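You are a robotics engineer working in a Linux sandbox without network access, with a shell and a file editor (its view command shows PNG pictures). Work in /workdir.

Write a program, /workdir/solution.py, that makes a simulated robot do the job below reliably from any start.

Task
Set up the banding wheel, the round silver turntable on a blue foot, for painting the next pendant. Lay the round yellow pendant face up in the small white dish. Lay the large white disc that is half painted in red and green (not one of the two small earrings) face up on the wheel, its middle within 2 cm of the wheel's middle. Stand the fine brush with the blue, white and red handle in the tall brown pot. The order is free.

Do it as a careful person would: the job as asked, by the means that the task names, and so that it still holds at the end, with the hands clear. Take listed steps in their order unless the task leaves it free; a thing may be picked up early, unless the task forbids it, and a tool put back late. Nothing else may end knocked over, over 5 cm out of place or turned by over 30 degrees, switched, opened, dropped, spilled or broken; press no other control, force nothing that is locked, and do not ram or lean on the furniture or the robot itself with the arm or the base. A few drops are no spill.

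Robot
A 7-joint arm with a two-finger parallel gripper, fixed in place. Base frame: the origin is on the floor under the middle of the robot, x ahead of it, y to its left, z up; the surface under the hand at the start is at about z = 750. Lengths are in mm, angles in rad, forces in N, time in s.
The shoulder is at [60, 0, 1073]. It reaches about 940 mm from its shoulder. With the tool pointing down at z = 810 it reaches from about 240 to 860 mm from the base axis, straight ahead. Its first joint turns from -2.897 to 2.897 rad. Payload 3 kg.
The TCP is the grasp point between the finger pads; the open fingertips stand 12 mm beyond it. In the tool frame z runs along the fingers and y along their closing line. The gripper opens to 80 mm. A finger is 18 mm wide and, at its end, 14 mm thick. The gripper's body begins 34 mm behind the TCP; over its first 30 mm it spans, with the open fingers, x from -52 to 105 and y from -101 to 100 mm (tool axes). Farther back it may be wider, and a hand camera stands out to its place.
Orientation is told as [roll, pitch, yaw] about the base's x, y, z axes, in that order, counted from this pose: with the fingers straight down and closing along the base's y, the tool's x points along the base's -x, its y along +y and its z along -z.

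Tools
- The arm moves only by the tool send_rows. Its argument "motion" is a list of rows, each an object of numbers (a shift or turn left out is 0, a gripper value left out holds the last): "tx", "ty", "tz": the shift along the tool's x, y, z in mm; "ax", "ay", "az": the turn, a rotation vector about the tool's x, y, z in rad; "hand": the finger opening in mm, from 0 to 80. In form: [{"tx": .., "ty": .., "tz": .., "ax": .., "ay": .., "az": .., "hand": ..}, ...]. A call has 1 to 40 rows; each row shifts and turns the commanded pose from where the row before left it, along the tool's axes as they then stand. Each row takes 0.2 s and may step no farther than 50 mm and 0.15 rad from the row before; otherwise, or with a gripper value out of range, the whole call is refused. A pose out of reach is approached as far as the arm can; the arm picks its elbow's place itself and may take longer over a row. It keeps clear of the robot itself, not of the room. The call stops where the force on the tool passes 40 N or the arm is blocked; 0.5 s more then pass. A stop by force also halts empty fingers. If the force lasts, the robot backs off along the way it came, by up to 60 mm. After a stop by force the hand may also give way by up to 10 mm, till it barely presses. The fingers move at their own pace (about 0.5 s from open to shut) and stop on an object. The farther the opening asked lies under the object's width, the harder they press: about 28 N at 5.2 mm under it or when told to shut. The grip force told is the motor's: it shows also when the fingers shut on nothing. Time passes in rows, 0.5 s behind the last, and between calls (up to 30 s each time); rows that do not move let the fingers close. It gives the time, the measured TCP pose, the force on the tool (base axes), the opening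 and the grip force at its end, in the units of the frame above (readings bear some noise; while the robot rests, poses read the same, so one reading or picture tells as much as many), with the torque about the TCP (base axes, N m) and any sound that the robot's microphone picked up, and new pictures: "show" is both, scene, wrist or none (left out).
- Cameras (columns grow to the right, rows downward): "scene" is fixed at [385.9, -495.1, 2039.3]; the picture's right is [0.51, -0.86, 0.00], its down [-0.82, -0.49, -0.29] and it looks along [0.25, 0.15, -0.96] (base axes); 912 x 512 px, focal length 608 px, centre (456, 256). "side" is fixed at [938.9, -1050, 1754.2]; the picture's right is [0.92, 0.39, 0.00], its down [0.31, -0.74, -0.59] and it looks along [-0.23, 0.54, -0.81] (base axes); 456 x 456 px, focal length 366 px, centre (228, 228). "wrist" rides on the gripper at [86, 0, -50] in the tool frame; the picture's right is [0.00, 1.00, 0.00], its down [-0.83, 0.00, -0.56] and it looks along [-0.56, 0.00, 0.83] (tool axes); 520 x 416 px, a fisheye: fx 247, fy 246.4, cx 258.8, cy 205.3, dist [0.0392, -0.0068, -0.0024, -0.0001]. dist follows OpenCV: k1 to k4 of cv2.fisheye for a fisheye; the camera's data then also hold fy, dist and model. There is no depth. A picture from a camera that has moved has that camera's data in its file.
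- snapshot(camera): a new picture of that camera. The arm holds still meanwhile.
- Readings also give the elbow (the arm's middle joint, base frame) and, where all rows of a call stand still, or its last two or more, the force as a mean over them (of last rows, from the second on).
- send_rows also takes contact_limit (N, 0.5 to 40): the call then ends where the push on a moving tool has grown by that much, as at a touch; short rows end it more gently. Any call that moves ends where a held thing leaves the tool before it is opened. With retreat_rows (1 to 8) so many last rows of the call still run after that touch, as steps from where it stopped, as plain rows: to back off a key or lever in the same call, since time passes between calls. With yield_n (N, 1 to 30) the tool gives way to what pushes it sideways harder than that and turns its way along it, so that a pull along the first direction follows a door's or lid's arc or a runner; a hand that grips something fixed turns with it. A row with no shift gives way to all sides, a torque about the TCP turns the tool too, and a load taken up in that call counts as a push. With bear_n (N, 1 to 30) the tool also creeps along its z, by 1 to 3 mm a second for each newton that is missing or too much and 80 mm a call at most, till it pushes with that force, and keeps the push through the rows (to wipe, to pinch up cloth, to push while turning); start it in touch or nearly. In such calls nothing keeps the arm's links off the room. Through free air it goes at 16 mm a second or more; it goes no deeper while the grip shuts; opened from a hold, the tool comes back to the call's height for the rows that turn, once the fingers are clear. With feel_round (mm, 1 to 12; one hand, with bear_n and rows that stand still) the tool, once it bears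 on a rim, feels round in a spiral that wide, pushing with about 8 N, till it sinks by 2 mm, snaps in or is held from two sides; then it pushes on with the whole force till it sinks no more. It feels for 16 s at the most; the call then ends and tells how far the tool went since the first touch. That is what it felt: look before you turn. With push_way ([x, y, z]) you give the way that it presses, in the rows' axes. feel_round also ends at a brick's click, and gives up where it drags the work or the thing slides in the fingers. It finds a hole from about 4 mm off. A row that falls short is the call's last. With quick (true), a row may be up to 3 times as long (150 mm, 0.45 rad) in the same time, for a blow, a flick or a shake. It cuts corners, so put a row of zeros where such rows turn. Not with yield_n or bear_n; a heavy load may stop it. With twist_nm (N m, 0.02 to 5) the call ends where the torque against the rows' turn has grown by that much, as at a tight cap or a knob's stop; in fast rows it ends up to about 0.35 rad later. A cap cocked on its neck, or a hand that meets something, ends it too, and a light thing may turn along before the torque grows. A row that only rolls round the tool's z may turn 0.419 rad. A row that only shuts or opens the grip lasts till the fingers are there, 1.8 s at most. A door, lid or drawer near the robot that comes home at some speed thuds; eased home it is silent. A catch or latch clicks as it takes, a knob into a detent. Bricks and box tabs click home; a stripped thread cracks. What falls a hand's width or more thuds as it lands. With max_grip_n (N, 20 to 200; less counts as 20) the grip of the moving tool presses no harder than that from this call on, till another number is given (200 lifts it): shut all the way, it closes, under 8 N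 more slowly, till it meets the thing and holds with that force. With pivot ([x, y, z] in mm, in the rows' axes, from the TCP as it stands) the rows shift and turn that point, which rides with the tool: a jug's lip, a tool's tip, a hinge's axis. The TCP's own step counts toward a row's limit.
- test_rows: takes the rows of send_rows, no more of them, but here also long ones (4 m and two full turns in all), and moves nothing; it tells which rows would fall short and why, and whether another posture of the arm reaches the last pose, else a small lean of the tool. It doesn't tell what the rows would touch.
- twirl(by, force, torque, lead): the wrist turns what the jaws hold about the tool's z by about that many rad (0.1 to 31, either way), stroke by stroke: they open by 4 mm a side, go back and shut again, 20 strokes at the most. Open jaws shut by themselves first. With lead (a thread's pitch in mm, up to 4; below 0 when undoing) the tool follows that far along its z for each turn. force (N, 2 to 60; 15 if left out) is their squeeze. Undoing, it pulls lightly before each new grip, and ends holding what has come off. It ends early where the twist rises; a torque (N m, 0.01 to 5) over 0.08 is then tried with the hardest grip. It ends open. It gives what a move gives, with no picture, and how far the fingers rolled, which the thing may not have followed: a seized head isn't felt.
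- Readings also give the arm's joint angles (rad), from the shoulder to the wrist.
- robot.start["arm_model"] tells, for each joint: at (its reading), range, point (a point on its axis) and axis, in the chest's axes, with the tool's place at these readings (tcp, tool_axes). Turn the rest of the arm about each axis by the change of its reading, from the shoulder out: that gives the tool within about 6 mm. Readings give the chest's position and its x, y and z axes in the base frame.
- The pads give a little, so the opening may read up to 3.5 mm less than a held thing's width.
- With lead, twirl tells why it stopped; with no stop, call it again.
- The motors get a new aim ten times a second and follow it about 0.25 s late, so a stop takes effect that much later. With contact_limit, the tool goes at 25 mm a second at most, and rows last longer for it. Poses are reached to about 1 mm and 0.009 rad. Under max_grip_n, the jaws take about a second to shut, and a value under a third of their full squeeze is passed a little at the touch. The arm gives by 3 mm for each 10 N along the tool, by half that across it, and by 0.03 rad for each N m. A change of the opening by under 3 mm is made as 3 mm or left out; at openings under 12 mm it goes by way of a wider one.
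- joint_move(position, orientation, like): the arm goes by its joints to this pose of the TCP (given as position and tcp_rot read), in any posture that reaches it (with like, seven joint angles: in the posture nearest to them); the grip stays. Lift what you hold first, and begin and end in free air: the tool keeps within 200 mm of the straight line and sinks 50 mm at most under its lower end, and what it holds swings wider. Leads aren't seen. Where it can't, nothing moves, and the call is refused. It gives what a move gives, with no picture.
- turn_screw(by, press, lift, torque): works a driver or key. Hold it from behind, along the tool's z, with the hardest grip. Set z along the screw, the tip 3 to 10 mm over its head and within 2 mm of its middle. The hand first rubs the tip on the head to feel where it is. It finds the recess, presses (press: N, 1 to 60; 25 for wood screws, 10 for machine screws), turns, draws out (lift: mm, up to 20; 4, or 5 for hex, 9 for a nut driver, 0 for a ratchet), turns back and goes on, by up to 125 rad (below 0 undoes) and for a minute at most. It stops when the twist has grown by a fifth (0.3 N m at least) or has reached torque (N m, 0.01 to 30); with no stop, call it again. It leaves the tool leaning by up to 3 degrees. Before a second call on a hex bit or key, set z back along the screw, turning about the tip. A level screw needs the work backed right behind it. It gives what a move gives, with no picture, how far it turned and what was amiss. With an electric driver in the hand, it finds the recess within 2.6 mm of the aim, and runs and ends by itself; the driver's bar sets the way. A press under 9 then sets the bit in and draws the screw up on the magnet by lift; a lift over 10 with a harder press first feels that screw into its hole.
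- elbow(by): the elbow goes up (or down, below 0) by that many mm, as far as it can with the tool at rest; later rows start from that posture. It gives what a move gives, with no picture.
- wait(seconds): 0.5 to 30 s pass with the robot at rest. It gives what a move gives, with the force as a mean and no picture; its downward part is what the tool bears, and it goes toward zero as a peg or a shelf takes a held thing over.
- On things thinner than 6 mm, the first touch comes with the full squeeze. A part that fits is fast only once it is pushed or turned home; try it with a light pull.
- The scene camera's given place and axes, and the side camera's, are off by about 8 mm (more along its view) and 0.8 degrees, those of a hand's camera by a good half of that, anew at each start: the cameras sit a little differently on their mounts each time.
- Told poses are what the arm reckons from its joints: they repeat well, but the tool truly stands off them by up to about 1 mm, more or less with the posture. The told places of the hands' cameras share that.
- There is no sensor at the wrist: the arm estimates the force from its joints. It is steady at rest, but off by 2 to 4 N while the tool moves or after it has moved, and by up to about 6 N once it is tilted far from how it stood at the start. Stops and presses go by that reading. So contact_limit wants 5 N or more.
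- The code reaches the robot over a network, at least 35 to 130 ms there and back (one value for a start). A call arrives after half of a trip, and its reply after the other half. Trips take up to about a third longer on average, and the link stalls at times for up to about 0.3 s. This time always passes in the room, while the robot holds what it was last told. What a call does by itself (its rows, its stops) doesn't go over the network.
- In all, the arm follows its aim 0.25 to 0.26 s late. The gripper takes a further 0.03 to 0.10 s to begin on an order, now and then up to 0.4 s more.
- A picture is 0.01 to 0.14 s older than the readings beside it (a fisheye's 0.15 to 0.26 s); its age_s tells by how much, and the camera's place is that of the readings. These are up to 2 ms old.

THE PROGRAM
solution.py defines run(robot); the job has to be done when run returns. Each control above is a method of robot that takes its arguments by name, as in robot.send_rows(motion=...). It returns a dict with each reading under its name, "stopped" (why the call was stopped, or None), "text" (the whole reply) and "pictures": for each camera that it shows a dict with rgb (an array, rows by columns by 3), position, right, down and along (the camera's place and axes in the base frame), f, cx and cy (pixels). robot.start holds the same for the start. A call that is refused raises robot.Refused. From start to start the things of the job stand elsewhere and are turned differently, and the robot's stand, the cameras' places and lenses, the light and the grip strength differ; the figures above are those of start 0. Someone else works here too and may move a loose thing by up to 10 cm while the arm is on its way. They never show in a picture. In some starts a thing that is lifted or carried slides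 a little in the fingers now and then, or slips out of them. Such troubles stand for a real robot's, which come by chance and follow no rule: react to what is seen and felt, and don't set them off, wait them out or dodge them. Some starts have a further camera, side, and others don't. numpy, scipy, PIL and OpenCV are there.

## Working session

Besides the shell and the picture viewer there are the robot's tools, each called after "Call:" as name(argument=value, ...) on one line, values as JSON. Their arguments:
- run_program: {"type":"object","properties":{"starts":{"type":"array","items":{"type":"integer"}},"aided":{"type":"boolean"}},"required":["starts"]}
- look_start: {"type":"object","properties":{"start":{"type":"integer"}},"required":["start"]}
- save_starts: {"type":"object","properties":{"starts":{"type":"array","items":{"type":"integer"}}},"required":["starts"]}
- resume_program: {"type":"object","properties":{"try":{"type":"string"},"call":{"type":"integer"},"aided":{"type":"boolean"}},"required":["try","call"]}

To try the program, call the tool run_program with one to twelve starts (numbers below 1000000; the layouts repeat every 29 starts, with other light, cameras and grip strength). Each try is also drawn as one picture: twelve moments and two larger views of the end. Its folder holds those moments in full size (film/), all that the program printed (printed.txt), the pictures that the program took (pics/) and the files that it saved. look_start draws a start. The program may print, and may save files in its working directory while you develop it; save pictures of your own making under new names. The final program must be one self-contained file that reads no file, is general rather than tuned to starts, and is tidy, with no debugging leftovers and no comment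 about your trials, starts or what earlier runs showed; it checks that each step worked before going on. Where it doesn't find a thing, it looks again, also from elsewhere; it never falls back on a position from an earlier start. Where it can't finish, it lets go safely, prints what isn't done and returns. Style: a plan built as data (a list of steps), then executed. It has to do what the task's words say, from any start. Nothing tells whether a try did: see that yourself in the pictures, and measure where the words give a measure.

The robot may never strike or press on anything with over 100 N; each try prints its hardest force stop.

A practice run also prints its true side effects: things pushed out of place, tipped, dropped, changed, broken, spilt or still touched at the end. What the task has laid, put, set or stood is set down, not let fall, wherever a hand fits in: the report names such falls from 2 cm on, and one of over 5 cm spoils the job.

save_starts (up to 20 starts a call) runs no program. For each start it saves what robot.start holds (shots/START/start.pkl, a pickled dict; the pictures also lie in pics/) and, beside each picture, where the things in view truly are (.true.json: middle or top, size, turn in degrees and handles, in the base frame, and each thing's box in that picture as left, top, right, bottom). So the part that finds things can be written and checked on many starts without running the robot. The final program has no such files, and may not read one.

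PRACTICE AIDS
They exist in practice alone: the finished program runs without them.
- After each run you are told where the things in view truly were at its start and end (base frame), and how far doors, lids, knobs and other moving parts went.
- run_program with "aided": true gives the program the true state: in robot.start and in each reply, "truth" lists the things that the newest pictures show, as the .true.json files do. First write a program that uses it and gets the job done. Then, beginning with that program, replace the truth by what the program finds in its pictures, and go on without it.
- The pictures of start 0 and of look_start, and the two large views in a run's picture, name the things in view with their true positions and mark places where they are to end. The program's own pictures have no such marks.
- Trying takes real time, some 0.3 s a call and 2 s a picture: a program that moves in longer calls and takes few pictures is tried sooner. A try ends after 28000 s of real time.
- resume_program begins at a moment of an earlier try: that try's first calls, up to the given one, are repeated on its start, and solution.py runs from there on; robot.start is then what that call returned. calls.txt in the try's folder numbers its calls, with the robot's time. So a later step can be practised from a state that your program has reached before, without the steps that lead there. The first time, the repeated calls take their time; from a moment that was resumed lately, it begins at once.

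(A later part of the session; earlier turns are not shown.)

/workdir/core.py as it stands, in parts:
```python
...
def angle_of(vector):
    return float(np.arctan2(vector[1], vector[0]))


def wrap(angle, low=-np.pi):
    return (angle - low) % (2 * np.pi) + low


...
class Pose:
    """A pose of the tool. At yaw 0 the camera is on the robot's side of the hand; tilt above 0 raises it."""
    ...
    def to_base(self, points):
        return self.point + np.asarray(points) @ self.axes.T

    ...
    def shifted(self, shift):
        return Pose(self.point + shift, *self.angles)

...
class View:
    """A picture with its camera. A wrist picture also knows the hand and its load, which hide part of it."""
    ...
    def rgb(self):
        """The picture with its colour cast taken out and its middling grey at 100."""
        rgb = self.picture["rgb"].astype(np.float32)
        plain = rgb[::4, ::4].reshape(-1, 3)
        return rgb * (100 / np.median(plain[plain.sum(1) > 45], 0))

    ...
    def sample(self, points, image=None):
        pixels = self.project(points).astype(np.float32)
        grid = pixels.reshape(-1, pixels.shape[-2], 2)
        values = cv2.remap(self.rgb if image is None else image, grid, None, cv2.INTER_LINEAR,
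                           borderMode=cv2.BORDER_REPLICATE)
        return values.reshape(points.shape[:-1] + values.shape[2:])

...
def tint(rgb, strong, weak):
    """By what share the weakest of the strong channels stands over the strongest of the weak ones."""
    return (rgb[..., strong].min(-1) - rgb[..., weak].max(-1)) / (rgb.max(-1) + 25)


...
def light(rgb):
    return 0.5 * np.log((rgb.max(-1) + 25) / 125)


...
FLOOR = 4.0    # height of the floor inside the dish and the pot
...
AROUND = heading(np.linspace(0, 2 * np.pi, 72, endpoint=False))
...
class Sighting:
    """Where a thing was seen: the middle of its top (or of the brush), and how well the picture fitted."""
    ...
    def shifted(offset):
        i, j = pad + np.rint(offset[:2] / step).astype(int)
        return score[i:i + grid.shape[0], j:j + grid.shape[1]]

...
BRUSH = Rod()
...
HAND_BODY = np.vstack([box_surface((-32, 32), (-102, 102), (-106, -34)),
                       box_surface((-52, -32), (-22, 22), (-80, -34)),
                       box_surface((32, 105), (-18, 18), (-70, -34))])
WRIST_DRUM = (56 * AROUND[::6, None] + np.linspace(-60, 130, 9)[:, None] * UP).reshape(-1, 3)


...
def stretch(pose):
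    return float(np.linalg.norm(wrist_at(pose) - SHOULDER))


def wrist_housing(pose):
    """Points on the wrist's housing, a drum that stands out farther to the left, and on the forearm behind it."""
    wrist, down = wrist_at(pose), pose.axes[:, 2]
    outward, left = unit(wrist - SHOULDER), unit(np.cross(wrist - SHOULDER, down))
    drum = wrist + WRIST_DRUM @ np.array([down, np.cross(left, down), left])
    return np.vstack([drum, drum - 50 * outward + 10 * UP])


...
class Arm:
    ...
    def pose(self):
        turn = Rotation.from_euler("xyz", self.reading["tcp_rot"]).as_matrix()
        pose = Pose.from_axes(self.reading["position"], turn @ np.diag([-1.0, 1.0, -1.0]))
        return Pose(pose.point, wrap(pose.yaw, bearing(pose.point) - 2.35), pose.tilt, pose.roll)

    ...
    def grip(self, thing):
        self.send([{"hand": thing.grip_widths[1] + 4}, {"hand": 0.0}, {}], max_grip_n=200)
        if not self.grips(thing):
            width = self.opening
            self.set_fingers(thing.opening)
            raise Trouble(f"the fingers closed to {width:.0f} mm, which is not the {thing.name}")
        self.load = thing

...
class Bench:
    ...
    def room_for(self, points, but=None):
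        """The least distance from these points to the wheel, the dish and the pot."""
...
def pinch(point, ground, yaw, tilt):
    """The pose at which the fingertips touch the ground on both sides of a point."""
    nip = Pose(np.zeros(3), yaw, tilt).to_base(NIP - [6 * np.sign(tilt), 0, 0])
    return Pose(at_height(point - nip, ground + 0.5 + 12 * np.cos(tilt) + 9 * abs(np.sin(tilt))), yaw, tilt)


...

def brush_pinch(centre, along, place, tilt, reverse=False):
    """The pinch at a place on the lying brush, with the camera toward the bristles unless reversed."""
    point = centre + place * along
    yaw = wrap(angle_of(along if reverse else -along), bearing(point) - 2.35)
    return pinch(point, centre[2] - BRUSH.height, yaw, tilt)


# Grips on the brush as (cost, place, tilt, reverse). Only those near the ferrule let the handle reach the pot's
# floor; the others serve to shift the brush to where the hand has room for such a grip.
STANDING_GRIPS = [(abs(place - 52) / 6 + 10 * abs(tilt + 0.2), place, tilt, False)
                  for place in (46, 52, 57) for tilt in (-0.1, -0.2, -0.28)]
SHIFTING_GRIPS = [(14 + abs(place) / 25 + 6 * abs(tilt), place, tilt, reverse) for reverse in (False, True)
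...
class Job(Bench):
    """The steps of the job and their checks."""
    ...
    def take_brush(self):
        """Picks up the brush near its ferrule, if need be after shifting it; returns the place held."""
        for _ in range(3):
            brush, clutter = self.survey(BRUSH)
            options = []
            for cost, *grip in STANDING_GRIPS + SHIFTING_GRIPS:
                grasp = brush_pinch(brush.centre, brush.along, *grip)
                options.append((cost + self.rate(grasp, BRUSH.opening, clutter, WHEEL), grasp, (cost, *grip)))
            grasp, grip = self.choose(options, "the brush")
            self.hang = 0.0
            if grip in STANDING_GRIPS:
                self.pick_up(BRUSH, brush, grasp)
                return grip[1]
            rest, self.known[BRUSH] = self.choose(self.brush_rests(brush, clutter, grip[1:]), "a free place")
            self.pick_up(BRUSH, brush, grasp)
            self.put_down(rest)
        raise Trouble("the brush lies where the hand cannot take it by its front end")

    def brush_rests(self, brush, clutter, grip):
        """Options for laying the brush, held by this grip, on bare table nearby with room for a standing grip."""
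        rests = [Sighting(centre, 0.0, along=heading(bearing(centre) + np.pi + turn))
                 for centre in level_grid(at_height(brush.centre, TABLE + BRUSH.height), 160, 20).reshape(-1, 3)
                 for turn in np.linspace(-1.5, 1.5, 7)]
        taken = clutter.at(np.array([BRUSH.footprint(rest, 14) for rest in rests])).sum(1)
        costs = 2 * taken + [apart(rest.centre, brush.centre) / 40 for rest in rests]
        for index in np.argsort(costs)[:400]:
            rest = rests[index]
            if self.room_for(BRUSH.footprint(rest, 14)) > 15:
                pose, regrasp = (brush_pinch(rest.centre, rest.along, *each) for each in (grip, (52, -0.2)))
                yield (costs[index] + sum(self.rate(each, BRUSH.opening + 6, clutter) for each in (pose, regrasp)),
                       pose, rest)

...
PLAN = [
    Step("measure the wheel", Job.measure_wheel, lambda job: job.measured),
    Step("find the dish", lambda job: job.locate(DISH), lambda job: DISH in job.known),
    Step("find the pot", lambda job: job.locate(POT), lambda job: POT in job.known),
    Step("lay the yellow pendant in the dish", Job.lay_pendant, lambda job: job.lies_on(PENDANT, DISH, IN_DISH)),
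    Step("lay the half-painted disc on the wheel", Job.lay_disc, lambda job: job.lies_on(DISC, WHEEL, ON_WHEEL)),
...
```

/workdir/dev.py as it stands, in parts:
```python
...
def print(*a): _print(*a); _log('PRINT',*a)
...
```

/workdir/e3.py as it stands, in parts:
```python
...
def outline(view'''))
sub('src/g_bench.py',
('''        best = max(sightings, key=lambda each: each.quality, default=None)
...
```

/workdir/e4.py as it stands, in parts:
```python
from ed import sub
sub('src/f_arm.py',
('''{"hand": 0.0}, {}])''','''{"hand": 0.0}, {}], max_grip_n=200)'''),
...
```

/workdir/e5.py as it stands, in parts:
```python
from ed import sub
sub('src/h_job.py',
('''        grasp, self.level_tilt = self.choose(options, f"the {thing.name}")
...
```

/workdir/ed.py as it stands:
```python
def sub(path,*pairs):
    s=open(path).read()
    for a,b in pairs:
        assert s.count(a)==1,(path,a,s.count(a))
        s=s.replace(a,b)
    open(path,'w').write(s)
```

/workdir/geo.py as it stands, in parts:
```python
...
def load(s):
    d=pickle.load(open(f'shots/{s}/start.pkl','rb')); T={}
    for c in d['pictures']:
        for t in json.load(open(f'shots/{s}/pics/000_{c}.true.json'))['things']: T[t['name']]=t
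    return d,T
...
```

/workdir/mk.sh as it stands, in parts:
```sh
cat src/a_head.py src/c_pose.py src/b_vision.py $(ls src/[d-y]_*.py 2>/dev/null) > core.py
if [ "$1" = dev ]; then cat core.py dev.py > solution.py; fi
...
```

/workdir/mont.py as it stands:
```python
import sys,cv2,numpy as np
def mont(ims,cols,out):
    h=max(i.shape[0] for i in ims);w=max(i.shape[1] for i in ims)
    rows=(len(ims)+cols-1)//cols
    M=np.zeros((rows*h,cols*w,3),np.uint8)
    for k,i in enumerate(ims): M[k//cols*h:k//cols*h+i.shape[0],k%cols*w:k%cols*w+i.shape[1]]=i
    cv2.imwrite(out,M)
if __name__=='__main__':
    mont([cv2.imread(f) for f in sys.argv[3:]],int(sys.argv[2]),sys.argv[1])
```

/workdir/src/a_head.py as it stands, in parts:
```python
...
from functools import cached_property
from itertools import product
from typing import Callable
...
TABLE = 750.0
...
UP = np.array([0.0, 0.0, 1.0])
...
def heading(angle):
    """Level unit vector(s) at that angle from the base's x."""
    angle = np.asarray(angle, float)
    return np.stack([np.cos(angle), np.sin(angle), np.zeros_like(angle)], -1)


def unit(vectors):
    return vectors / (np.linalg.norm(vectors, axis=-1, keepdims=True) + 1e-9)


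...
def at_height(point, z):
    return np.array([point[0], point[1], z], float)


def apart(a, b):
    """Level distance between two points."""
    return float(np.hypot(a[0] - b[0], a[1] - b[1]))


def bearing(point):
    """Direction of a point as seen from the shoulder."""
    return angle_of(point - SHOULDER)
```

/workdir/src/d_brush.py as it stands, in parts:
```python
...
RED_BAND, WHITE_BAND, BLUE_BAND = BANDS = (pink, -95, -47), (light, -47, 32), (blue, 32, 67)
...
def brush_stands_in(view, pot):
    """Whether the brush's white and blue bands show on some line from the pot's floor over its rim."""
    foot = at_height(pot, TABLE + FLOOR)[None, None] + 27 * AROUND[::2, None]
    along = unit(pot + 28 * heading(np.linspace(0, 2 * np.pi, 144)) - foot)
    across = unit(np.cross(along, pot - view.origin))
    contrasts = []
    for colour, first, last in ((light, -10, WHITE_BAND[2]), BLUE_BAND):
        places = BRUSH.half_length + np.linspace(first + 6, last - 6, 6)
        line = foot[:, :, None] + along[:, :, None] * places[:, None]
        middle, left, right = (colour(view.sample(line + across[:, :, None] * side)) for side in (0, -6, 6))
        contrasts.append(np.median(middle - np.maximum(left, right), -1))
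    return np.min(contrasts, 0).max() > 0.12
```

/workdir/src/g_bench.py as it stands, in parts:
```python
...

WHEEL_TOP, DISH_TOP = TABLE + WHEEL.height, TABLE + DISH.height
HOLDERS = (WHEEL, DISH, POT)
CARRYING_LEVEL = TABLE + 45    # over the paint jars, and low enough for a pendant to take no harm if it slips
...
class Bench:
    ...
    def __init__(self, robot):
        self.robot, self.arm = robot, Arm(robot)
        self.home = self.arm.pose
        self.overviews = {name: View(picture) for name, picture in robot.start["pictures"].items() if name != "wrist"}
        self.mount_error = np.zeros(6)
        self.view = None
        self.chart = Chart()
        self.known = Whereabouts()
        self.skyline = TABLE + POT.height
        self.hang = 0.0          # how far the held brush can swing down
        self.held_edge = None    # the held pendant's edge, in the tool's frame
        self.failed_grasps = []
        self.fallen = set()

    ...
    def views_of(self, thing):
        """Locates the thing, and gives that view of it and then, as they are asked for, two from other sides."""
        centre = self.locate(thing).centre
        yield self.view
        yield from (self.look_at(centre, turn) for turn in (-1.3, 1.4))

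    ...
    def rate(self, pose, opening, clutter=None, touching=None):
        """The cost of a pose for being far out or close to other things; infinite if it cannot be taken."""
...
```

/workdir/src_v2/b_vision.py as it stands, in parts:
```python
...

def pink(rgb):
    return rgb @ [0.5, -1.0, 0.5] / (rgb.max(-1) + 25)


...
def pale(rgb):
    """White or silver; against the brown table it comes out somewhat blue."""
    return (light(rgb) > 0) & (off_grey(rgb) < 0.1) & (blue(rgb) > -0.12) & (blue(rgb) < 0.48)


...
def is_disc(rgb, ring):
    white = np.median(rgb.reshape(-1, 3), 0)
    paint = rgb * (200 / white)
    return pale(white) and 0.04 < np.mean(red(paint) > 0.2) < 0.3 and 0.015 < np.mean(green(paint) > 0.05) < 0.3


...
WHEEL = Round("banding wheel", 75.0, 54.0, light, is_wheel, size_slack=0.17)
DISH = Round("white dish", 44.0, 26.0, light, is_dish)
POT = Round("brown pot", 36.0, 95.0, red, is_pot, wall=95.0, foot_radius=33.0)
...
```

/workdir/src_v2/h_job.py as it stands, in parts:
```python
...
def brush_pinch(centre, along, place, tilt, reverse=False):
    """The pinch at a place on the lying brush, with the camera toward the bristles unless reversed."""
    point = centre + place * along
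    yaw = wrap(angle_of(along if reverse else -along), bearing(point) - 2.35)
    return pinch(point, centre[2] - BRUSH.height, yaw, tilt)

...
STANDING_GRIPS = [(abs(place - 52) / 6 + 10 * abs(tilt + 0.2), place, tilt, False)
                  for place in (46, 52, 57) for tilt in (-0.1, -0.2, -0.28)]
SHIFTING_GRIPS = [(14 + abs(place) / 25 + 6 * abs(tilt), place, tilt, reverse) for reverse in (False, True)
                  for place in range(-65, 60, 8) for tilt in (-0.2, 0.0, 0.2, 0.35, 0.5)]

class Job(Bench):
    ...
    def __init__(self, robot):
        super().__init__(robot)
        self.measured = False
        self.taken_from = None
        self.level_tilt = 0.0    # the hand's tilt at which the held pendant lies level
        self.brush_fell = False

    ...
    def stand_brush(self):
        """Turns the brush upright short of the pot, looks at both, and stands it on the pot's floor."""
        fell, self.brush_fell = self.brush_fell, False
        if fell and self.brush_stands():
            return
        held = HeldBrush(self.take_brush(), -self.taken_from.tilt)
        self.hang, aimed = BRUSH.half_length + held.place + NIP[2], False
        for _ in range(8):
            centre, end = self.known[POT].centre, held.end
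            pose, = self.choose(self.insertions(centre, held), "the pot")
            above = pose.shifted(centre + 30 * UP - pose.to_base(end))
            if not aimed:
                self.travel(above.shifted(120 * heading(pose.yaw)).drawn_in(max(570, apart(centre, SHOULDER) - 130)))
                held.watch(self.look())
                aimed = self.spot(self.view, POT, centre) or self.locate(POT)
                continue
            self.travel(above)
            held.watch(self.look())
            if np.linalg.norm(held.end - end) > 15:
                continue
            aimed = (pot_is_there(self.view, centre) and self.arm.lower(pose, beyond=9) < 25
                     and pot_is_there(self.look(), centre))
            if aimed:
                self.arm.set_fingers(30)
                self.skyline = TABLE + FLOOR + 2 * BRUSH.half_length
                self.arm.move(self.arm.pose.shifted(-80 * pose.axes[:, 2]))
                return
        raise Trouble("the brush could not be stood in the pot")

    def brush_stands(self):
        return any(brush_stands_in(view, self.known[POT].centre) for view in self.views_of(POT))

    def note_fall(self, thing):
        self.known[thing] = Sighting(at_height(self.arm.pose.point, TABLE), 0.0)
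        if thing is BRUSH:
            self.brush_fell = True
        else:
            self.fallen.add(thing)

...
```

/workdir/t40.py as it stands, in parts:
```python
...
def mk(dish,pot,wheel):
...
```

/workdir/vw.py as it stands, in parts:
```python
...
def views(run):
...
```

```bash
cd /workdir; grep -B12 -A40 "brush left the fingers" runs/059_start173/log.txt | cut -c1-170; grep -B3 -A3 "passed its" runs/059_start168/log.txt | cut -c1-190; grep -h "brush_stands_in" runs/059*/log.txt | sort | uniq -c
```

```text
 spot fine brush (array([ 635. , -419.9,  752.5]), 0.44, '', '')
CHOOSE the brush cost 1.2 rank 0 [ 611. -373.  764.] [-29. -11.] stretch 557 (0.8333333333333334, 57, -0.2, False)
  t 181.1 17  [ 611.5 -372.8  878.7] [-29. -11.] w 78.4 0.0 F [-0.5, -1.2, 0.9]   q3 -0.723
  t 182.3 1  [ 611.4 -372.9  878.7] [-29. -11.] w 17.2 0.1 F [-0.5, -1.2, 0.9]   q3 -0.723
  t 186.1 16 guard [ 611.6 -372.4  798.4] [-29. -11.] w 17.2 0.0 F [0.0, 0.2, 1.8]   q3 -0.595
LOOK 25
 spot fine brush (array([ 638.1, -423.6,  752.5]), 0.24, '', '')
  t 191.0 15 guard [ 611.8 -374.   763.7] [-29. -12.] w 17.2 0.2 F [1.8, -0.7, 2.0] stopped in row 15: touch   q3 -0.541
  t 192.2 3  [ 611.6 -374.2  763.8] [-29. -12.] w 3.1 40.9 F [0.1, -0.2, 0.0]   q3 -0.541
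CHOOSE the pot cost 0.5 rank 0 [ 568. -101.  908.] [-95.  70.] stretch 458 
  t 194.9 1  [ 611.  -373.9  878.9] [-29. -12.] w 10.1 0.1 F [0.8, -1.3, 0.0]   q3 -0.702
  t 194.9 37  [ 611.  -373.9  878.9] [-29. -12.] w 10.1 0.1 F [0.8, -1.3, 0.0]   q3 -0.702
PRINT Again (stand the fine brush in the pot): the fine brush left the fingers
  t 196.1 1  [ 611.1 -373.9  878.9] [-29. -12.] w 79.6 0.2 F [0.8, -1.3, 0.0]   q3 -0.702
  t 198.7 10  [ 561.1 -105.9  944.3] [ 0. -0.] w 79.6 0.1 F [-2.3, -2.6, 1.2]   q3 -0.635
LOOK 26
 spot brown pot (array([ 564.4, -108. ,  845. ]), 0.82, '', '')
 brush_stands_in 0.0
  t 202.9 13  [ 560.8 -107.1  945.6] [-75.   0.] w 79.6 0.0 F [1.1, -1.0, 0.6]   q3 -0.688
LOOK 27
 brush_stands_in 0.0
  t 209.3 24  [ 561.  -106.6  946. ] [80.  0.] w 79.6 0.1 F [0.3, -1.8, 1.0]   q3 -0.48
LOOK 28
 brush_stands_in 1.0
  t 213.6 14  [ 560.1 -108.3  944.9] [-0.  0.] w 79.6 0.0 F [-0.1, -1.2, 1.4]   q3 -0.656
LOOK 29
 spot brown pot (array([ 564.1, -108. ,  845. ]), 0.86, '', '')
 brush_stands_in 0.0
  t 217.8 13  [ 560.1 -107.1  944.6] [-74.  -0.] w 79.6 0.1 F [-0.2, -1.0, -0.5]   q3 -0.709
LOOK 30
 brush_stands_in 0.0
  t 224.3 24  [ 560.5 -106.8  944.8] [80. -0.] w 79.6 0.0 F [-0.1, -2.5, 0.9]   q3 -0.494
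LOOK 31
 brush_stands_in 1.0
  t 228.2 12  [789.7 -15.1 893.9] [0. 0.] w 79.6 0.0 F [-0.5, -2.7, 0.2]   q3 -0.545
LOOK 32
 spot white dish (array([802. , -15.2, 776. ]), 1.0, '', '')
 spot yellow pendant (array([804.5, -15.4, 753. ]), 0.98, '', '')
  t 232.6 11  [625.9 259.  902.9] [-0. -0.] w 79.6 0.1 F [0.7, -0.3, 0.5]   q3 -0.487
LOOK 33
 spot banding wheel (array([629.1, 259.6, 804. ]), 1.0, '', '')
 spot half-painted disc (array([629.7, 260.1, 807. ]), 0.94, '', '')
  t 237.0 12  [ 559.7 -108.4  945.8] [-0.  0.] w 79.6 0.0 F [0.0, -0.8, 0.2]   q3 -0.86
LOOK 34
 spot brown pot (array([ 564. , -108.1,  845. ]), 0.82, '', '')
 brush_stands_in 0.0
  t 241.2 13  [ 560.9 -107.1  944.8] [-75.  -0.] w 79.6 0.0 F [0.0, -1.7, 0.6]   q3 -1.011
LOOK 35
 brush_stands_in 0.0
  t 247.6 24  [ 560.1 -106.9  944.7] [80.  0.] w 79.6 0.1 F [-0.7, -0.9, 1.6]   q3 -0.693
LOOK 36
 brush_stands_in 1.0
  t 251.5 12  [ 387.6  133.2 1131.5] [-22.  -0.] w 79.6 0.1 F [-0.3, -0.7, 0.8]   q3 -0.106
LOOK 6
 spot yellow pendant (array([594.9, 186.1, 807. ]), 0.99, '', '')
  t 40.0 15 guard [596.3 186.8 816.1] [103.  -0.] w 73.9 0.1 F [2.4, 0.6, 2.1] stopped in row 15: touch   q3 0.328
  t 41.1 3  [594.1 186.2 816.4] [103.  -0.] w 54.7 34.2 F [2.1, 0.8, 0.9] stopped in row 2: the force on the tool passed its limit at   q3 0.328
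CHOOSE the white dish cost 1.9 rank 0 [ 713. -220.  788.] [163.   0.] stretch 606 
  t 48.2 31  [ 713.  -219.7  807.3] [163.   0.] w 54.7 33.1 F [1.7, -0.8, 1.1]   q3 0.319
 spot white dish (array([ 714.7, -221. ,  776. ]), 0.53, '', '')
     12  brush_stands_in 0.0
     23  brush_stands_in 1.0
```

```bash
cd /workdir; cat vw.py; python3 vw.py 059_start173 26 27 28
```

```text
import pickle,glob,sys,numpy as np,cv2
from core import *
from mont import mont
TH={t.name:t for t in (WHEEL,DISH,POT,PENDANT,DISC,BRUSH)}
def views(run):
    out=[]
    for d in pickle.load(open(f'runs/{run}/views.pkl','rb')):
        p=dict(d['picture'],rgb=cv2.imdecode(d['picture']['rgb'],1))
        v=View(p,Pose(*d['tool']),d['opening'],d['mount'],TH.get(d['load'])); v.truth=d['truth']; v.t=d['t']; out.append(v)
    return out
def pic(v,label='',pts=()):
    im=v.picture['rgb'][...,::-1].copy()
    for P in pts:
        for (x,y),s in zip(v.project(P),v.sees(P)): cv2.circle(im,(int(round(x)),int(round(y))),1,(0,255,0) if s else (0,0,255),-1)
    cv2.putText(im,str(label),(5,18),0,.6,(0,255,255),2); return im
if __name__=='__main__':
    V=views(sys.argv[1]); idx=[int(a) for a in sys.argv[2:]]
    mont([pic(V[i],i) for i in idx],min(3,len(idx)),'v/a.png')
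```

View /workdir/v/a.png

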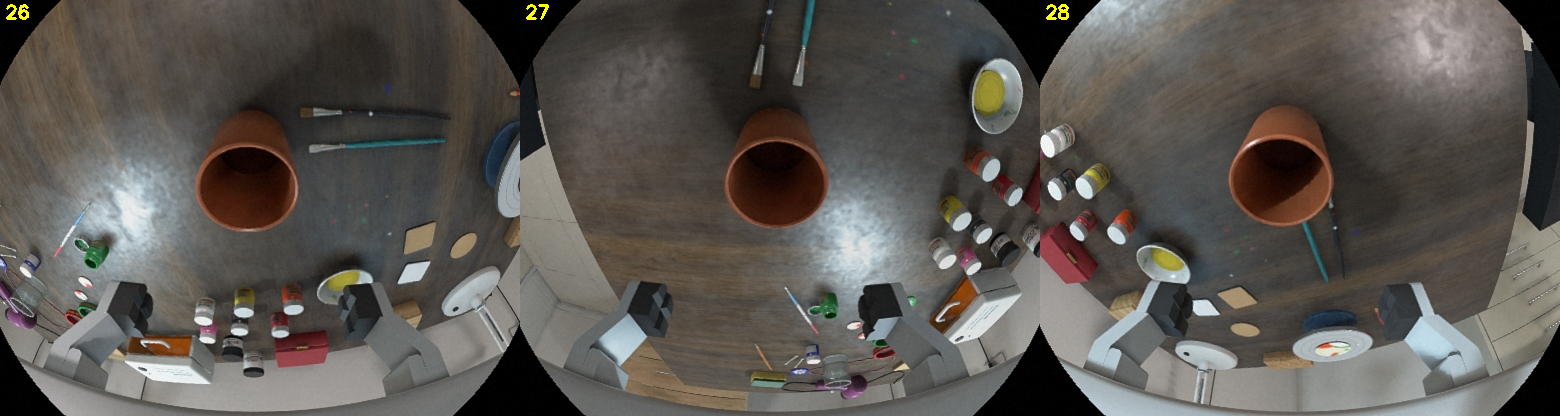

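```bash
cd /workdir; cat > t44.py <<'EOF'
from vw import *
import re
out=[]
for f in sorted(glob.glob('runs/0[3-5]*/views.pkl')):
    run=f.split('/')[1]
    try: D=pickle.load(open(f,'rb'))
    except Exception: continue
    for i,d in enumerate(D):
        T=d['truth']
        if d['load'] or 'brush pot' not in T or d['opening']<70: continue
        pot=np.array(T['brush pot']['centre']); tool=d['tool'][0]
        if apart(pot,tool)>75 or abs(d['tool'][2])>.05: continue
        b=T.get('fine paint brush'); stands=bool(b and b['centre'][2]>815 and apart(b['centre'],pot)<40)
        out.append((run,i,stands,at_height(pot,845),d))
pickle.dump(out,open('potviews.pkl','wb')); print(len(out),sum(o[2] for o in out))
EOF
python3 t44.py
cat > t45.py <<'EOF'
from vw import *
from multiprocessing import Pool
D=pickle.load(open('potviews.pkl','rb'))
def white(rgb): return light(rgb.min(-1,keepdims=True))
def pureblue(rgb): return tint(rgb,[2],[0,1])
def score(view,pot,tests):
    foot = at_height(pot, TABLE + FLOOR)[None, None] + 27 * AROUND[::2, None]
    along = unit(pot + 28 * heading(np.linspace(0, 2 * np.pi, 144)) - foot)
    across = unit(np.cross(along, pot - view.origin))
    contrasts = []
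    for colour, first, last,w in tests:
        places = BRUSH.half_length + np.linspace(first + 6, last - 6, 6)
        line = foot[:, :, None] + along[:, :, None] * places[:, None]
        middle, left, right = (colour(view.sample(line + across[:, :, None] * side)) for side in (0, -6, 6))
        contrasts.append(w*np.median(middle - np.maximum(left, right), -1))
    return np.min(contrasts, 0).max()
def one(o):
    run,i,st,pot,d=o
    v=View(dict(d['picture'],rgb=cv2.imdecode(d['picture']['rgb'],1)),Pose(*d['tool']),d['opening'],d['mount'])
    return [score(v,pot,t) for t in (((light,-10,32,1),(blue,32,67,1)),((white,-10,32,1),(blue,32,67,1)),((white,-10,32,1),(pureblue,32,67,2)),((white,-10,32,1),(pureblue,32,67,2),(light,67,90,2)))]
if __name__=='__main__':
    S=np.array(Pool(4).map(one,D)); st=np.array([o[2] for o in D])
    np.set_printoptions(precision=3,suppress=True)
    for k in range(S.shape[1]):
        print(k,'pos',np.percentile(S[st,k],[0,1,3,10,50]),'neg',np.sort(S[~st,k])[-6:],[D[j][:2] for j in np.flatnonzero(~st)[np.argsort(S[~st,k])[-2:]]])
EOF
python3 t45.py
```

```text
318 180
0 pos [0.205 0.283 0.321 0.339 0.392] neg [0.086 0.115 0.131 0.145 0.17  0.173] [('059_start173', 31), ('059_start173', 28)]
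1 pos [0.216 0.284 0.325 0.344 0.408] neg [0.069 0.07  0.085 0.091 0.156 0.175] [('052_start130', 26), ('052_start130', 33)]
2 pos [0.216 0.291 0.332 0.359 0.43 ] neg [0.072 0.076 0.085 0.105 0.144 0.156] [('052_start130', 33), ('052_start130', 26)]
3 pos [0.098 0.136 0.208 0.31  0.385] neg [0.033 0.037 0.042 0.06  0.117 0.126] [('052_start130', 26), ('052_start130', 33)]
```

```bash
cd /workdir; python3 vw.py 052_start130 26 33; grep -n -A2 -E "LOOK (26|33)$" runs/052_start130/log.txt | cut -c1-150
```

```text
126:LOOK 26
127- brush_stands_in 0.0
128-  t 190.3 16  [747.5 165.  894.8] [0. 0.] w 80.1 0.0 F [0.1, 1.1, 0.0]   q3 -0.452
--
160:LOOK 33
161- brush_stands_in 0.0
162-  t 241.8 16  [745.8 165.5 894.4] [ 0. -0.] w 80.1 0.0 F [-0.6, 1.6, 0.1]   q3 -0.539
```

View /workdir/v/a.png

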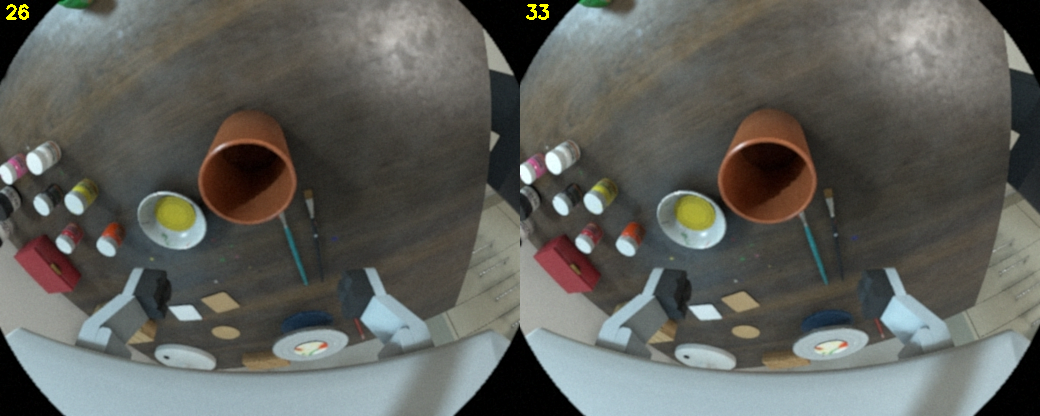

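```bash
cd /workdir; cat > e1.py <<'EOF'
from ed import sub
sub('src/a_head.py',('from itertools import product','from itertools import islice, product'))
sub('src/b_vision.py',
('''def pink(rgb):''','''def white(rgb):
    return light(rgb.min(-1, keepdims=True))


def pink(rgb):'''),
('''    white = np.median(rgb.reshape(-1, 3), 0)
    paint = rgb * (200 / white)
    return pale(white) and''','''    primer = np.median(rgb.reshape(-1, 3), 0)
    paint = rgb * (200 / primer)
    return pale(primer) and'''))
sub('src/d_brush.py',
('for colour, first, last in ((light, -10, WHITE_BAND[2]), BLUE_BAND):','for colour, first, last in ((white, -10, WHITE_BAND[2]), BLUE_BAND):'),
('return np.min(contrasts, 0).max() > 0.12','return np.min(contrasts, 0).max() > 0.18'))
sub('src/g_bench.py',
('''WHEEL_TOP, DISH_TOP = TABLE + WHEEL.height, TABLE + DISH.height
''','''WHEEL_TOP, DISH_TOP, POT_TOP = TABLE + WHEEL.height, TABLE + DISH.height, TABLE + POT.height
BRUSH_TOP = TABLE + FLOOR + 2 * BRUSH.half_length
'''),
('self.skyline = TABLE + POT.height','self.skyline = POT_TOP'))
sub('src/h_job.py',
('for place in range(-65, 60, 8) for tilt in (-0.2, 0.0, 0.2, 0.35, 0.5)]','for place in range(-73, 80, 8) for tilt in (-0.2, 0.0, 0.2, 0.35, 0.5, 0.64)]'),
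('14 + abs(place) / 25 + 6 * abs(tilt)','14 + (place / 40) ** 2 + 6 * abs(tilt)'),
('''        fell, self.brush_fell = self.brush_fell, False
        if fell and self.brush_stands():
            return
''','''        if self.brush_fell_at_pot:
            self.brush_fell_at_pot, self.skyline = False, BRUSH_TOP
            if self.brush_stands():
                return
            self.skyline = POT_TOP
'''),
('self.brush_fell = False','self.brush_fell_at_pot = False'),
('self.brush_fell = True','self.brush_fell_at_pot = POT in self.known and apart(self.arm.pose.point, self.known[POT].centre) < 160'),
('self.skyline = TABLE + FLOOR + 2 * BRUSH.half_length','self.skyline = BRUSH_TOP'),
('''        return any(brush_stands_in(view, self.known[POT].centre) for view in self.views_of(POT))
''','''        """Whether the brush shows in the pot from two sides; a brush lying behind it can deceive one view."""
        proofs = (view for view in self.views_of(POT) if brush_stands_in(view, self.known[POT].centre))
        return len(list(islice(proofs, 2))) == 2
'''))
EOF
python3 e1.py; sh mk.sh dev; python3 - <<'EOF'
from t40 import *
j=mk((612,486),(751,233),(403,629))
for b in ((979,121),(988,153),(960,220),(930,60)):
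    al=heading(np.radians(162))
    print(b,sorted((round(min(999,c+j.rate(brush_pinch(at_height(b,752.5),al,*g),17,None,WHEEL))),*g) for c,*g in STANDING_GRIPS+SHIFTING_GRIPS)[:4])
EOF
grep -n -B8 -A3 "does not show" runs/059_start160/log.txt | cut -c1-150; awk '$2>140 && $2<185' runs/059_start160/calls.txt
```

```text
(979, 121) [(999, -73, -0.2, False), (999, -73, -0.2, True), (999, -73, 0.0, False), (999, -73, 0.0, True)]
(988, 153) [(999, -73, -0.2, False), (999, -73, -0.2, True), (999, -73, 0.0, False), (999, -73, 0.0, True)]
(960, 220) [(73, 79, 0.5, True), (999, -73, -0.2, False), (999, -73, -0.2, True), (999, -73, 0.0, False)]
(930, 60) [(9, 57, -0.28, False), (10, 52, -0.28, False), (12, 57, -0.2, False), (13, 46, -0.28, False)]
94- spot fine brush (array([888.9, 153.6, 752.5]), 0.37, '', '')
95-CHOOSE the brush cost 53.4 rank 0 [840. 169. 764.] [149.  11.] stretch 687 (17.4, 55, 0.2, True)
96-CHOOSE a free place cost 1.5 rank 0 [828.  82. 764.] [210.  11.] stretch 661 
97-  t 145.6 12  [839.9 168.4 878.6] [149.  11.] w 78.4 0.1 F [-0.6, 0.9, 1.2]   q3 0.065
98-  t 146.8 1  [839.8 168.5 878.4] [149.  11.] w 17.0 0.1 F [-0.6, 1.0, 1.1]   q3 0.063
99-  t 150.5 16 guard [840.3 168.9 798.6] [149.  11.] w 17.0 0.0 F [-1.4, 1.1, 0.1]   q3 0.056
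100-LOOK 23
101- spot fine brush None
102:PRINT Again (stand the fine brush in the pot): the fine brush does not show where it was
103-  t 154.2 10  [840.1 168.7 878.6] [149.  11.] w 17.0 0.1 F [-0.9, 0.2, 0.8]   q3 0.075
104-  t 155.4 1  [840.1 168.6 878.6] [149.  11.] w 80.0 0.0 F [-1.0, 0.2, 0.9]   q3 0.075
105-  t 160.6 23  [803.3 104.4 895.1] [ 0. -0.] w 80.0 0.0 F [0.7, 1.2, 0.3]   q3 -0.316
67 140.6 s send_rows
68 141.3 s test_rows
69 142.6 s test_rows
70 145.6 s send_rows
71 146.8 s send_rows
72 150.5 s send_rows
73 151.3 s send_rows
74 154.2 s send_rows
75 155.4 s send_rows
76 160.6 s send_rows
77 161.3 s send_rows
78 163.4 s send_rows
79 164.2 s send_rows
80 168.1 s send_rows
81 168.9 s send_rows
82 174.6 s send_rows
83 175.3 s send_rows
84 179.2 s send_rows
85 180.0 s send_rows
86 184.0 s send_rows
87 184.7 s send_rows
```

```bash
cd /workdir; python3 - <<'EOF'
from t40 import *
j=mk((612,486),(751,233),(403,629))
al=heading(np.radians(162))
for b in ((979,121),):
  for place in (63,71,79):
    for tilt in (.35,.5,.56,.6,.64,.7):
        p=brush_pinch(at_height(b,752.5),al,place,tilt,True); body=p.to_base(HAND_BODY)
        print(place,tilt,round(stretch(p)),round(j.room_for(wrist_housing(p))),round(j.room_for(body)),round(body[:,2].min()-750,1),round(np.degrees(p.yaw-bearing(p.point))))
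EOF
```

```text
63 0.35 739 11 79 29.0 153
63 0.5 722 0 70 20.3 153
63 0.56 716 0 67 16.6 153
63 0.6 713 0 65 14.2 153
63 0.64 710 0 62 11.7 153
63 0.7 706 0 58 8.0 153
71 0.35 732 11 71 29.0 153
71 0.5 715 0 62 20.3 152
71 0.56 710 0 59 16.6 152
71 0.6 706 0 57 14.2 152
71 0.64 703 0 54 11.7 152
71 0.7 699 0 50 8.0 152
79 0.35 726 11 63 29.0 152
79 0.5 708 0 54 20.3 152
79 0.56 703 0 51 16.6 152
79 0.6 700 0 49 14.2 152
79 0.64 697 0 46 11.7 152
79 0.7 693 0 42 8.0 152
```

```bash
cd /workdir; cat > e1.py <<'EOF'
from ed import sub
sub('src/h_job.py',
('''def brush_pinch(centre, along, place, tilt, reverse=False):
    """The pinch at a place on the lying brush, with the camera toward the bristles unless reversed."""
    point = centre + place * along
    yaw = wrap(angle_of(along if reverse else -along), bearing(point) - 2.35)
    return pinch(point, centre[2] - BRUSH.height, yaw, tilt)
''','''def brush_pinch(brush, place, tilt, reverse=False, skew=0.0):
    """The pinch at a place on the lying brush, with the camera toward the bristles unless reversed."""
    point = brush.centre + place * brush.along
    yaw = wrap(angle_of(brush.along if reverse else -brush.along) + skew, bearing(point) - 2.35)
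    return pinch(point, point[2] - BRUSH.height, yaw, tilt)
'''),
('''# Grips on the brush as (cost, place, tilt, reverse). Only those near the ferrule let the handle reach the pot's
# floor; the others serve to shift the brush to where the hand has room for such a grip.
STANDING_GRIPS = [(abs(place - 52) / 6 + 10 * abs(tilt + 0.2), place, tilt, False)
''','''# Grips on the brush as (cost, place, tilt, reverse, skew). Only those near the ferrule let the handle reach the
# pot's floor; the others serve to shift the brush to where the hand has room for such a grip.
STANDING_GRIPS = [(abs(place - 52) / 6 + 10 * abs(tilt + 0.2), place, tilt, False, 0.0)
'''),
('''SHIFTING_GRIPS = [(14 + (place / 40) ** 2 + 6 * abs(tilt), place, tilt, reverse) for reverse in (False, True)
                  for place in range(-73, 80, 8) for tilt in (-0.2, 0.0, 0.2, 0.35, 0.5, 0.64)]
''','''SHIFTING_GRIPS = [(14 + (place / 40) ** 2 + 6 * abs(tilt) + 200 * abs(skew), place, tilt, reverse, skew)
                  for place in range(-73, 80, 8) for tilt in (-0.2, 0.0, 0.2, 0.35, 0.5, 0.64)
                  for reverse in (False, True) for skew in (0.0, -0.25, 0.25)]
'''),
('brush_pinch(brush.centre, brush.along, *grip)','brush_pinch(brush, *grip)'),
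('brush_pinch(rest.centre, rest.along, *each)','brush_pinch(rest, *each)'),
('self.brush_rests(brush, clutter, grip[1:])','self.brush_rests(brush, clutter, grip[1:4])'))
EOF
python3 e1.py; sh mk.sh dev; python3 - <<'EOF'
from t40 import *
j=mk((612,486),(751,233),(403,629))
for b in ((979,121),(988,153),(960,220),(930,60)):
    al=heading(np.radians(162))
    print(b,sorted((round(min(999,c+j.rate(brush_pinch(Sighting(at_height(b,752.5),1,along=al),*g),17,None,WHEEL))),*g) for c,*g in STANDING_GRIPS+SHIFTING_GRIPS)[:3])
EOF
cat > exp14.py <<'EOF'

_init=Job.__init__
def _init2(self,robot):
    _init(self,robot)
    self.known[POT]=Sighting(np.array([751.,233,845]),1); self.known[DISH]=Sighting(np.array([612.,486,776]),1); self.known[WHEEL]=Sighting(np.array([403.,629,804]),1)
    self.known[BRUSH]=Sighting(np.array([888.,153,752.5]),1); self.overviews={'scene':None}
Job.__init__=_init2
del PLAN[:5]
EOF
cat core.py exp14.py dev.py > solution.py
```

```text
(979, 121) [(999, -73, -0.2, False, -0.25), (999, -73, -0.2, False, 0.0), (999, -73, -0.2, False, 0.25)]
(988, 153) [(999, -73, -0.2, False, -0.25), (999, -73, -0.2, False, 0.0), (999, -73, -0.2, False, 0.25)]
(960, 220) [(73, 79, 0.5, True, 0.0), (94, 79, 0.5, True, 0.25), (214, 71, 0.5, True, 0.25)]
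(930, 60) [(9, 57, -0.28, False, 0.0), (10, 52, -0.28, False, 0.0), (12, 57, -0.2, False, 0.0)]
```

Call:
resume_program(try="runs/059_start160", call=75, aided=true)

```text
start 160: the program ran to its end; ended at 351 s after 75 calls; force stops 0; side effects: none; picture: runs/060_start160/film.png
truly, at the start (base frame, mm): yellow pendant middle [416.0, 615.0, 805.0], turned 76.0 degrees; mixing dish middle [612.0, 486.0, 763.0], turned -164.0 degrees; half-painted pendant middle [619.0, 256.0, 751.0], turned -74.0 degrees; banding wheel top top [403.0, 629.0, 804.0], turned -45.0 degrees; fine paint brush middle [888.0, 153.0, 753.0], turned 162.0 degrees; brush pot middle [751.0, 233.0, 797.0], turned -36.0 degrees; bangle stand middle [1410.0, 231.0, 865.0], turned -74.0 degrees; flat paint brush middle [509.0, 417.0, 754.0], turned -53.0 degrees
truly, at the end (base frame, mm): yellow pendant middle [612.0, 486.0, 755.0], turned 75.0 degrees; mixing dish middle [612.0, 485.0, 763.0], turned -164.0 degrees; half-painted pendant middle [404.0, 630.0, 805.0], turned -68.0 degrees; banding wheel top top [403.0, 629.0, 804.0], turned -44.0 degrees; fine paint brush middle [979.0, 121.0, 753.0], turned 162.0 degrees; brush pot middle [751.0, 233.0, 797.0], turned -36.0 degrees; bangle stand middle [1410.0, 231.0, 865.0], turned -74.0 degrees; green paint jar middle [875.0, 211.0, 768.0], turned -53.0 degrees; green paint jar lid middle [884.0, 181.0, 755.0], turned -45.0 degrees; red and white earring middle [1005.0, 193.0, 751.0], turned 167.0 degrees; blue paint jar lid middle [1025.0, 71.0, 785.0], turned -35.0 degrees; blue paint jar middle [1025.0, 71.0, 768.0], turned -35.0 degrees; daisy pendant middle [1018.0, 304.0, 751.0], turned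 -70.0 degrees; white paint jar lid middle [896.0, 408.0, 785.0], turned -53.0 degrees; red and green earring middle [1071.0, 185.0, 751.0], turned -25.0 degrees; white paint jar middle [896.0, 408.0, 768.0], turned -53.0 degrees
truly, parts that move: banding wheel turns from 0 (shut) to 360 (open) degrees: -0 at the start, -2.9 to 1 on the way, 1 at the end
Again (stand the fine brush in the pot): the hand cannot get at the brush
Again (stand the fine brush in the pot): the hand cannot get at the brush
Again (stand the fine brush in the pot): the hand cannot get at the brush
Again (stand the fine brush in the pot): the hand cannot get at the brush
Again (stand the fine brush in the pot): the hand cannot get at the brush
Again (stand the fine brush in the pot): the hand cannot get at the brush
Again (stand the fine brush in the pot): the hand cannot get at the brush
Again (stand the fine brush in the pot): the hand cannot get at the brush
Again (stand the fine brush in the pot): the hand cannot get at the brush
Again (stand the fine brush in the pot): the hand cannot get at the brush
Again (stand the fine brush in the pot): the hand cannot get at the brush
Again (stand the fine brush in the pot): the hand cannot get at the brush
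Not done: stand the fine brush in the pot
```

```bash
cd /workdir; python3 - <<'EOF'
from t40 import *
j=mk((612,486),(751,233),(403,629))
al=heading(np.radians(162))
S=np.array([-60,-35,-10,15,40,65,90,110,125.]); R=np.array([56,56,56,56,56,56,56,48,30.])
taper=(R[:,None]*AROUND[::6,None]+S[:,None]*UP).reshape(-1,3); full=C.WRIST_DRUM
def both(p):
    o=[]
    for d in (full,taper): C.WRIST_DRUM=d; o.append(round(j.room_for(wrist_housing(p))))
    return o
for pt,t in (((908.9,148.1,772.7),(151,29)),((890.7,152.8,774.5),(151,29))):
    pt=np.array(pt); p=Pose(pt,bearing(pt)+np.radians(t[0]),np.radians(t[1])); print([both(p.shifted(UP*h)) for h in range(0,20,4)])
for b in ((979,121),):
  for place in (63,71,79):
    for tilt in (.4,.45,.5,.56,.64):
      row=[]
      for skew in (0,.25,.45):
        p=brush_pinch(Sighting(at_height(b,752.5),1,along=al),place,tilt,True,skew)
        row.append((round(stretch(p)),both(p)))
      print(place,tilt,row)
EOF
```

```text
[[0, 0], [0, 3], [0, 7], [0, 9], [3, 13]]
[[0, 1], [0, 5], [4, 9], [8, 13], [12, 17]]
63 0.4 [(733, [0, 9]), (728, [8, 13]), (726, [19, 20])]
63 0.45 [(727, [0, 0]), (722, [0, 3]), (720, [11, 11])]
63 0.5 [(722, [0, 0]), (716, [0, 0]), (715, [2, 4])]
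63 0.56 [(716, [0, 0]), (710, [0, 0]), (709, [0, 0])]
63 0.64 [(710, [0, 0]), (704, [0, 0]), (702, [0, 0])]
71 0.4 [(726, [0, 9]), (721, [8, 13]), (720, [19, 20])]
71 0.45 [(720, [0, 0]), (715, [1, 4]), (713, [10, 11])]
71 0.5 [(715, [0, 0]), (709, [0, 0]), (708, [2, 7])]
71 0.56 [(710, [0, 0]), (704, [0, 0]), (702, [0, 0])]
71 0.64 [(703, [0, 0]), (697, [0, 0]), (696, [0, 0])]
79 0.4 [(719, [2, 9]), (714, [10, 13]), (713, [19, 20])]
79 0.45 [(714, [0, 2]), (708, [2, 8]), (706, [11, 13])]
79 0.5 [(708, [0, 0]), (703, [0, 0]), (701, [7, 9])]
79 0.56 [(703, [0, 0]), (697, [0, 0]), (695, [0, 0])]
79 0.64 [(697, [0, 0]), (690, [0, 0]), (689, [0, 0])]
```

```bash
cd /workdir; cat > e1.py <<'EOF'
from ed import sub
sub('src/h_job.py',('(-0.2, 0.0, 0.2, 0.35, 0.5, 0.64)','(-0.2, 0.0, 0.2, 0.35, 0.43, 0.5, 0.62)'))
sub('src/f_arm.py',('''WRIST_DRUM = (56 * AROUND[::6, None] + np.linspace(-60, 130, 9)[:, None] * UP).reshape(-1, 3)
''','''WRIST_DRUM = np.vstack([radius * AROUND[::6] + place * UP
                        for radius, place in (*product([56], range(-60, 91, 25)), (48, 110), (30, 125))])
'''))
EOF
python3 e1.py; sh mk.sh; cat core.py exp14.py dev.py > solution.py; python3 -c "import solution"
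```

```text
(no output)
```

Call:
resume_program(try="runs/059_start160", call=75, aided=true)

```text
start 160: the program ran to its end; ended at 672 s after 217 calls; force stops 1, the hardest at 40 N; side effects: earring was pushed out of place; picture: runs/061_start160/film.png
truly, at the start (base frame, mm): yellow pendant middle [416.0, 615.0, 805.0], turned 76.0 degrees; mixing dish middle [612.0, 486.0, 763.0], turned -164.0 degrees; half-painted pendant middle [619.0, 256.0, 751.0], turned -74.0 degrees; banding wheel top top [403.0, 629.0, 804.0], turned -45.0 degrees; fine paint brush middle [888.0, 153.0, 753.0], turned 162.0 degrees; brush pot middle [751.0, 233.0, 797.0], turned -36.0 degrees; bangle stand middle [1410.0, 231.0, 865.0], turned -74.0 degrees; flat paint brush middle [509.0, 417.0, 754.0], turned -53.0 degrees
truly, at the end (base frame, mm): yellow pendant middle [612.0, 486.0, 755.0], turned 75.0 degrees; mixing dish middle [612.0, 485.0, 763.0], turned -164.0 degrees; half-painted pendant middle [404.0, 630.0, 805.0], turned -68.0 degrees; banding wheel top top [403.0, 629.0, 804.0], turned -44.0 degrees; fine paint brush middle [990.0, 182.0, 753.0], turned -154.0 degrees; brush pot middle [751.0, 233.0, 797.0], turned -36.0 degrees; bangle stand middle [1410.0, 231.0, 865.0], turned -74.0 degrees; green paint jar middle [875.0, 211.0, 768.0], turned -53.0 degrees; green paint jar lid middle [884.0, 181.0, 755.0], turned -45.0 degrees; blue paint jar lid middle [1025.0, 71.0, 785.0], turned -35.0 degrees; blue paint jar middle [1025.0, 71.0, 768.0], turned -35.0 degrees; red and white earring middle [924.0, 360.0, 751.0], turned -96.0 degrees; daisy pendant middle [1018.0, 304.0, 751.0], turned -70.0 degrees; white paint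 jar lid middle [896.0, 408.0, 785.0], turned -53.0 degrees; red and green earring middle [1071.0, 185.0, 751.0], turned -25.0 degrees; white paint jar middle [896.0, 408.0, 768.0], turned -53.0 degrees
Again (stand the fine brush in the pot): the fingers closed to 2 mm, which is not the fine brush
Again (stand the fine brush in the pot): the fingers closed to 2 mm, which is not the fine brush
Again (stand the fine brush in the pot): the fingers closed to 0 mm, which is not the fine brush
Again (stand the fine brush in the pot): the fingers closed to 0 mm, which is not the fine brush
Again (stand the fine brush in the pot): the fingers closed to 0 mm, which is not the fine brush
Again (stand the fine brush in the pot): the fingers closed to 2 mm, which is not the fine brush
Again (stand the fine brush in the pot): the fingers closed to 2 mm, which is not the fine brush
Again (stand the fine brush in the pot): the fingers closed to 2 mm, which is not the fine brush
Again (stand the fine brush in the pot): the fingers closed to 0 mm, which is not the fine brush
Again (stand the fine brush in the pot): the fingers closed to 2 mm, which is not the fine brush
Again (stand the fine brush in the pot): the fingers closed to 1 mm, which is not the fine brush
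Again (stand the fine brush in the pot): the fingers closed to 2 mm, which is not the fine brush
Not done: stand the fine brush in the pot
```

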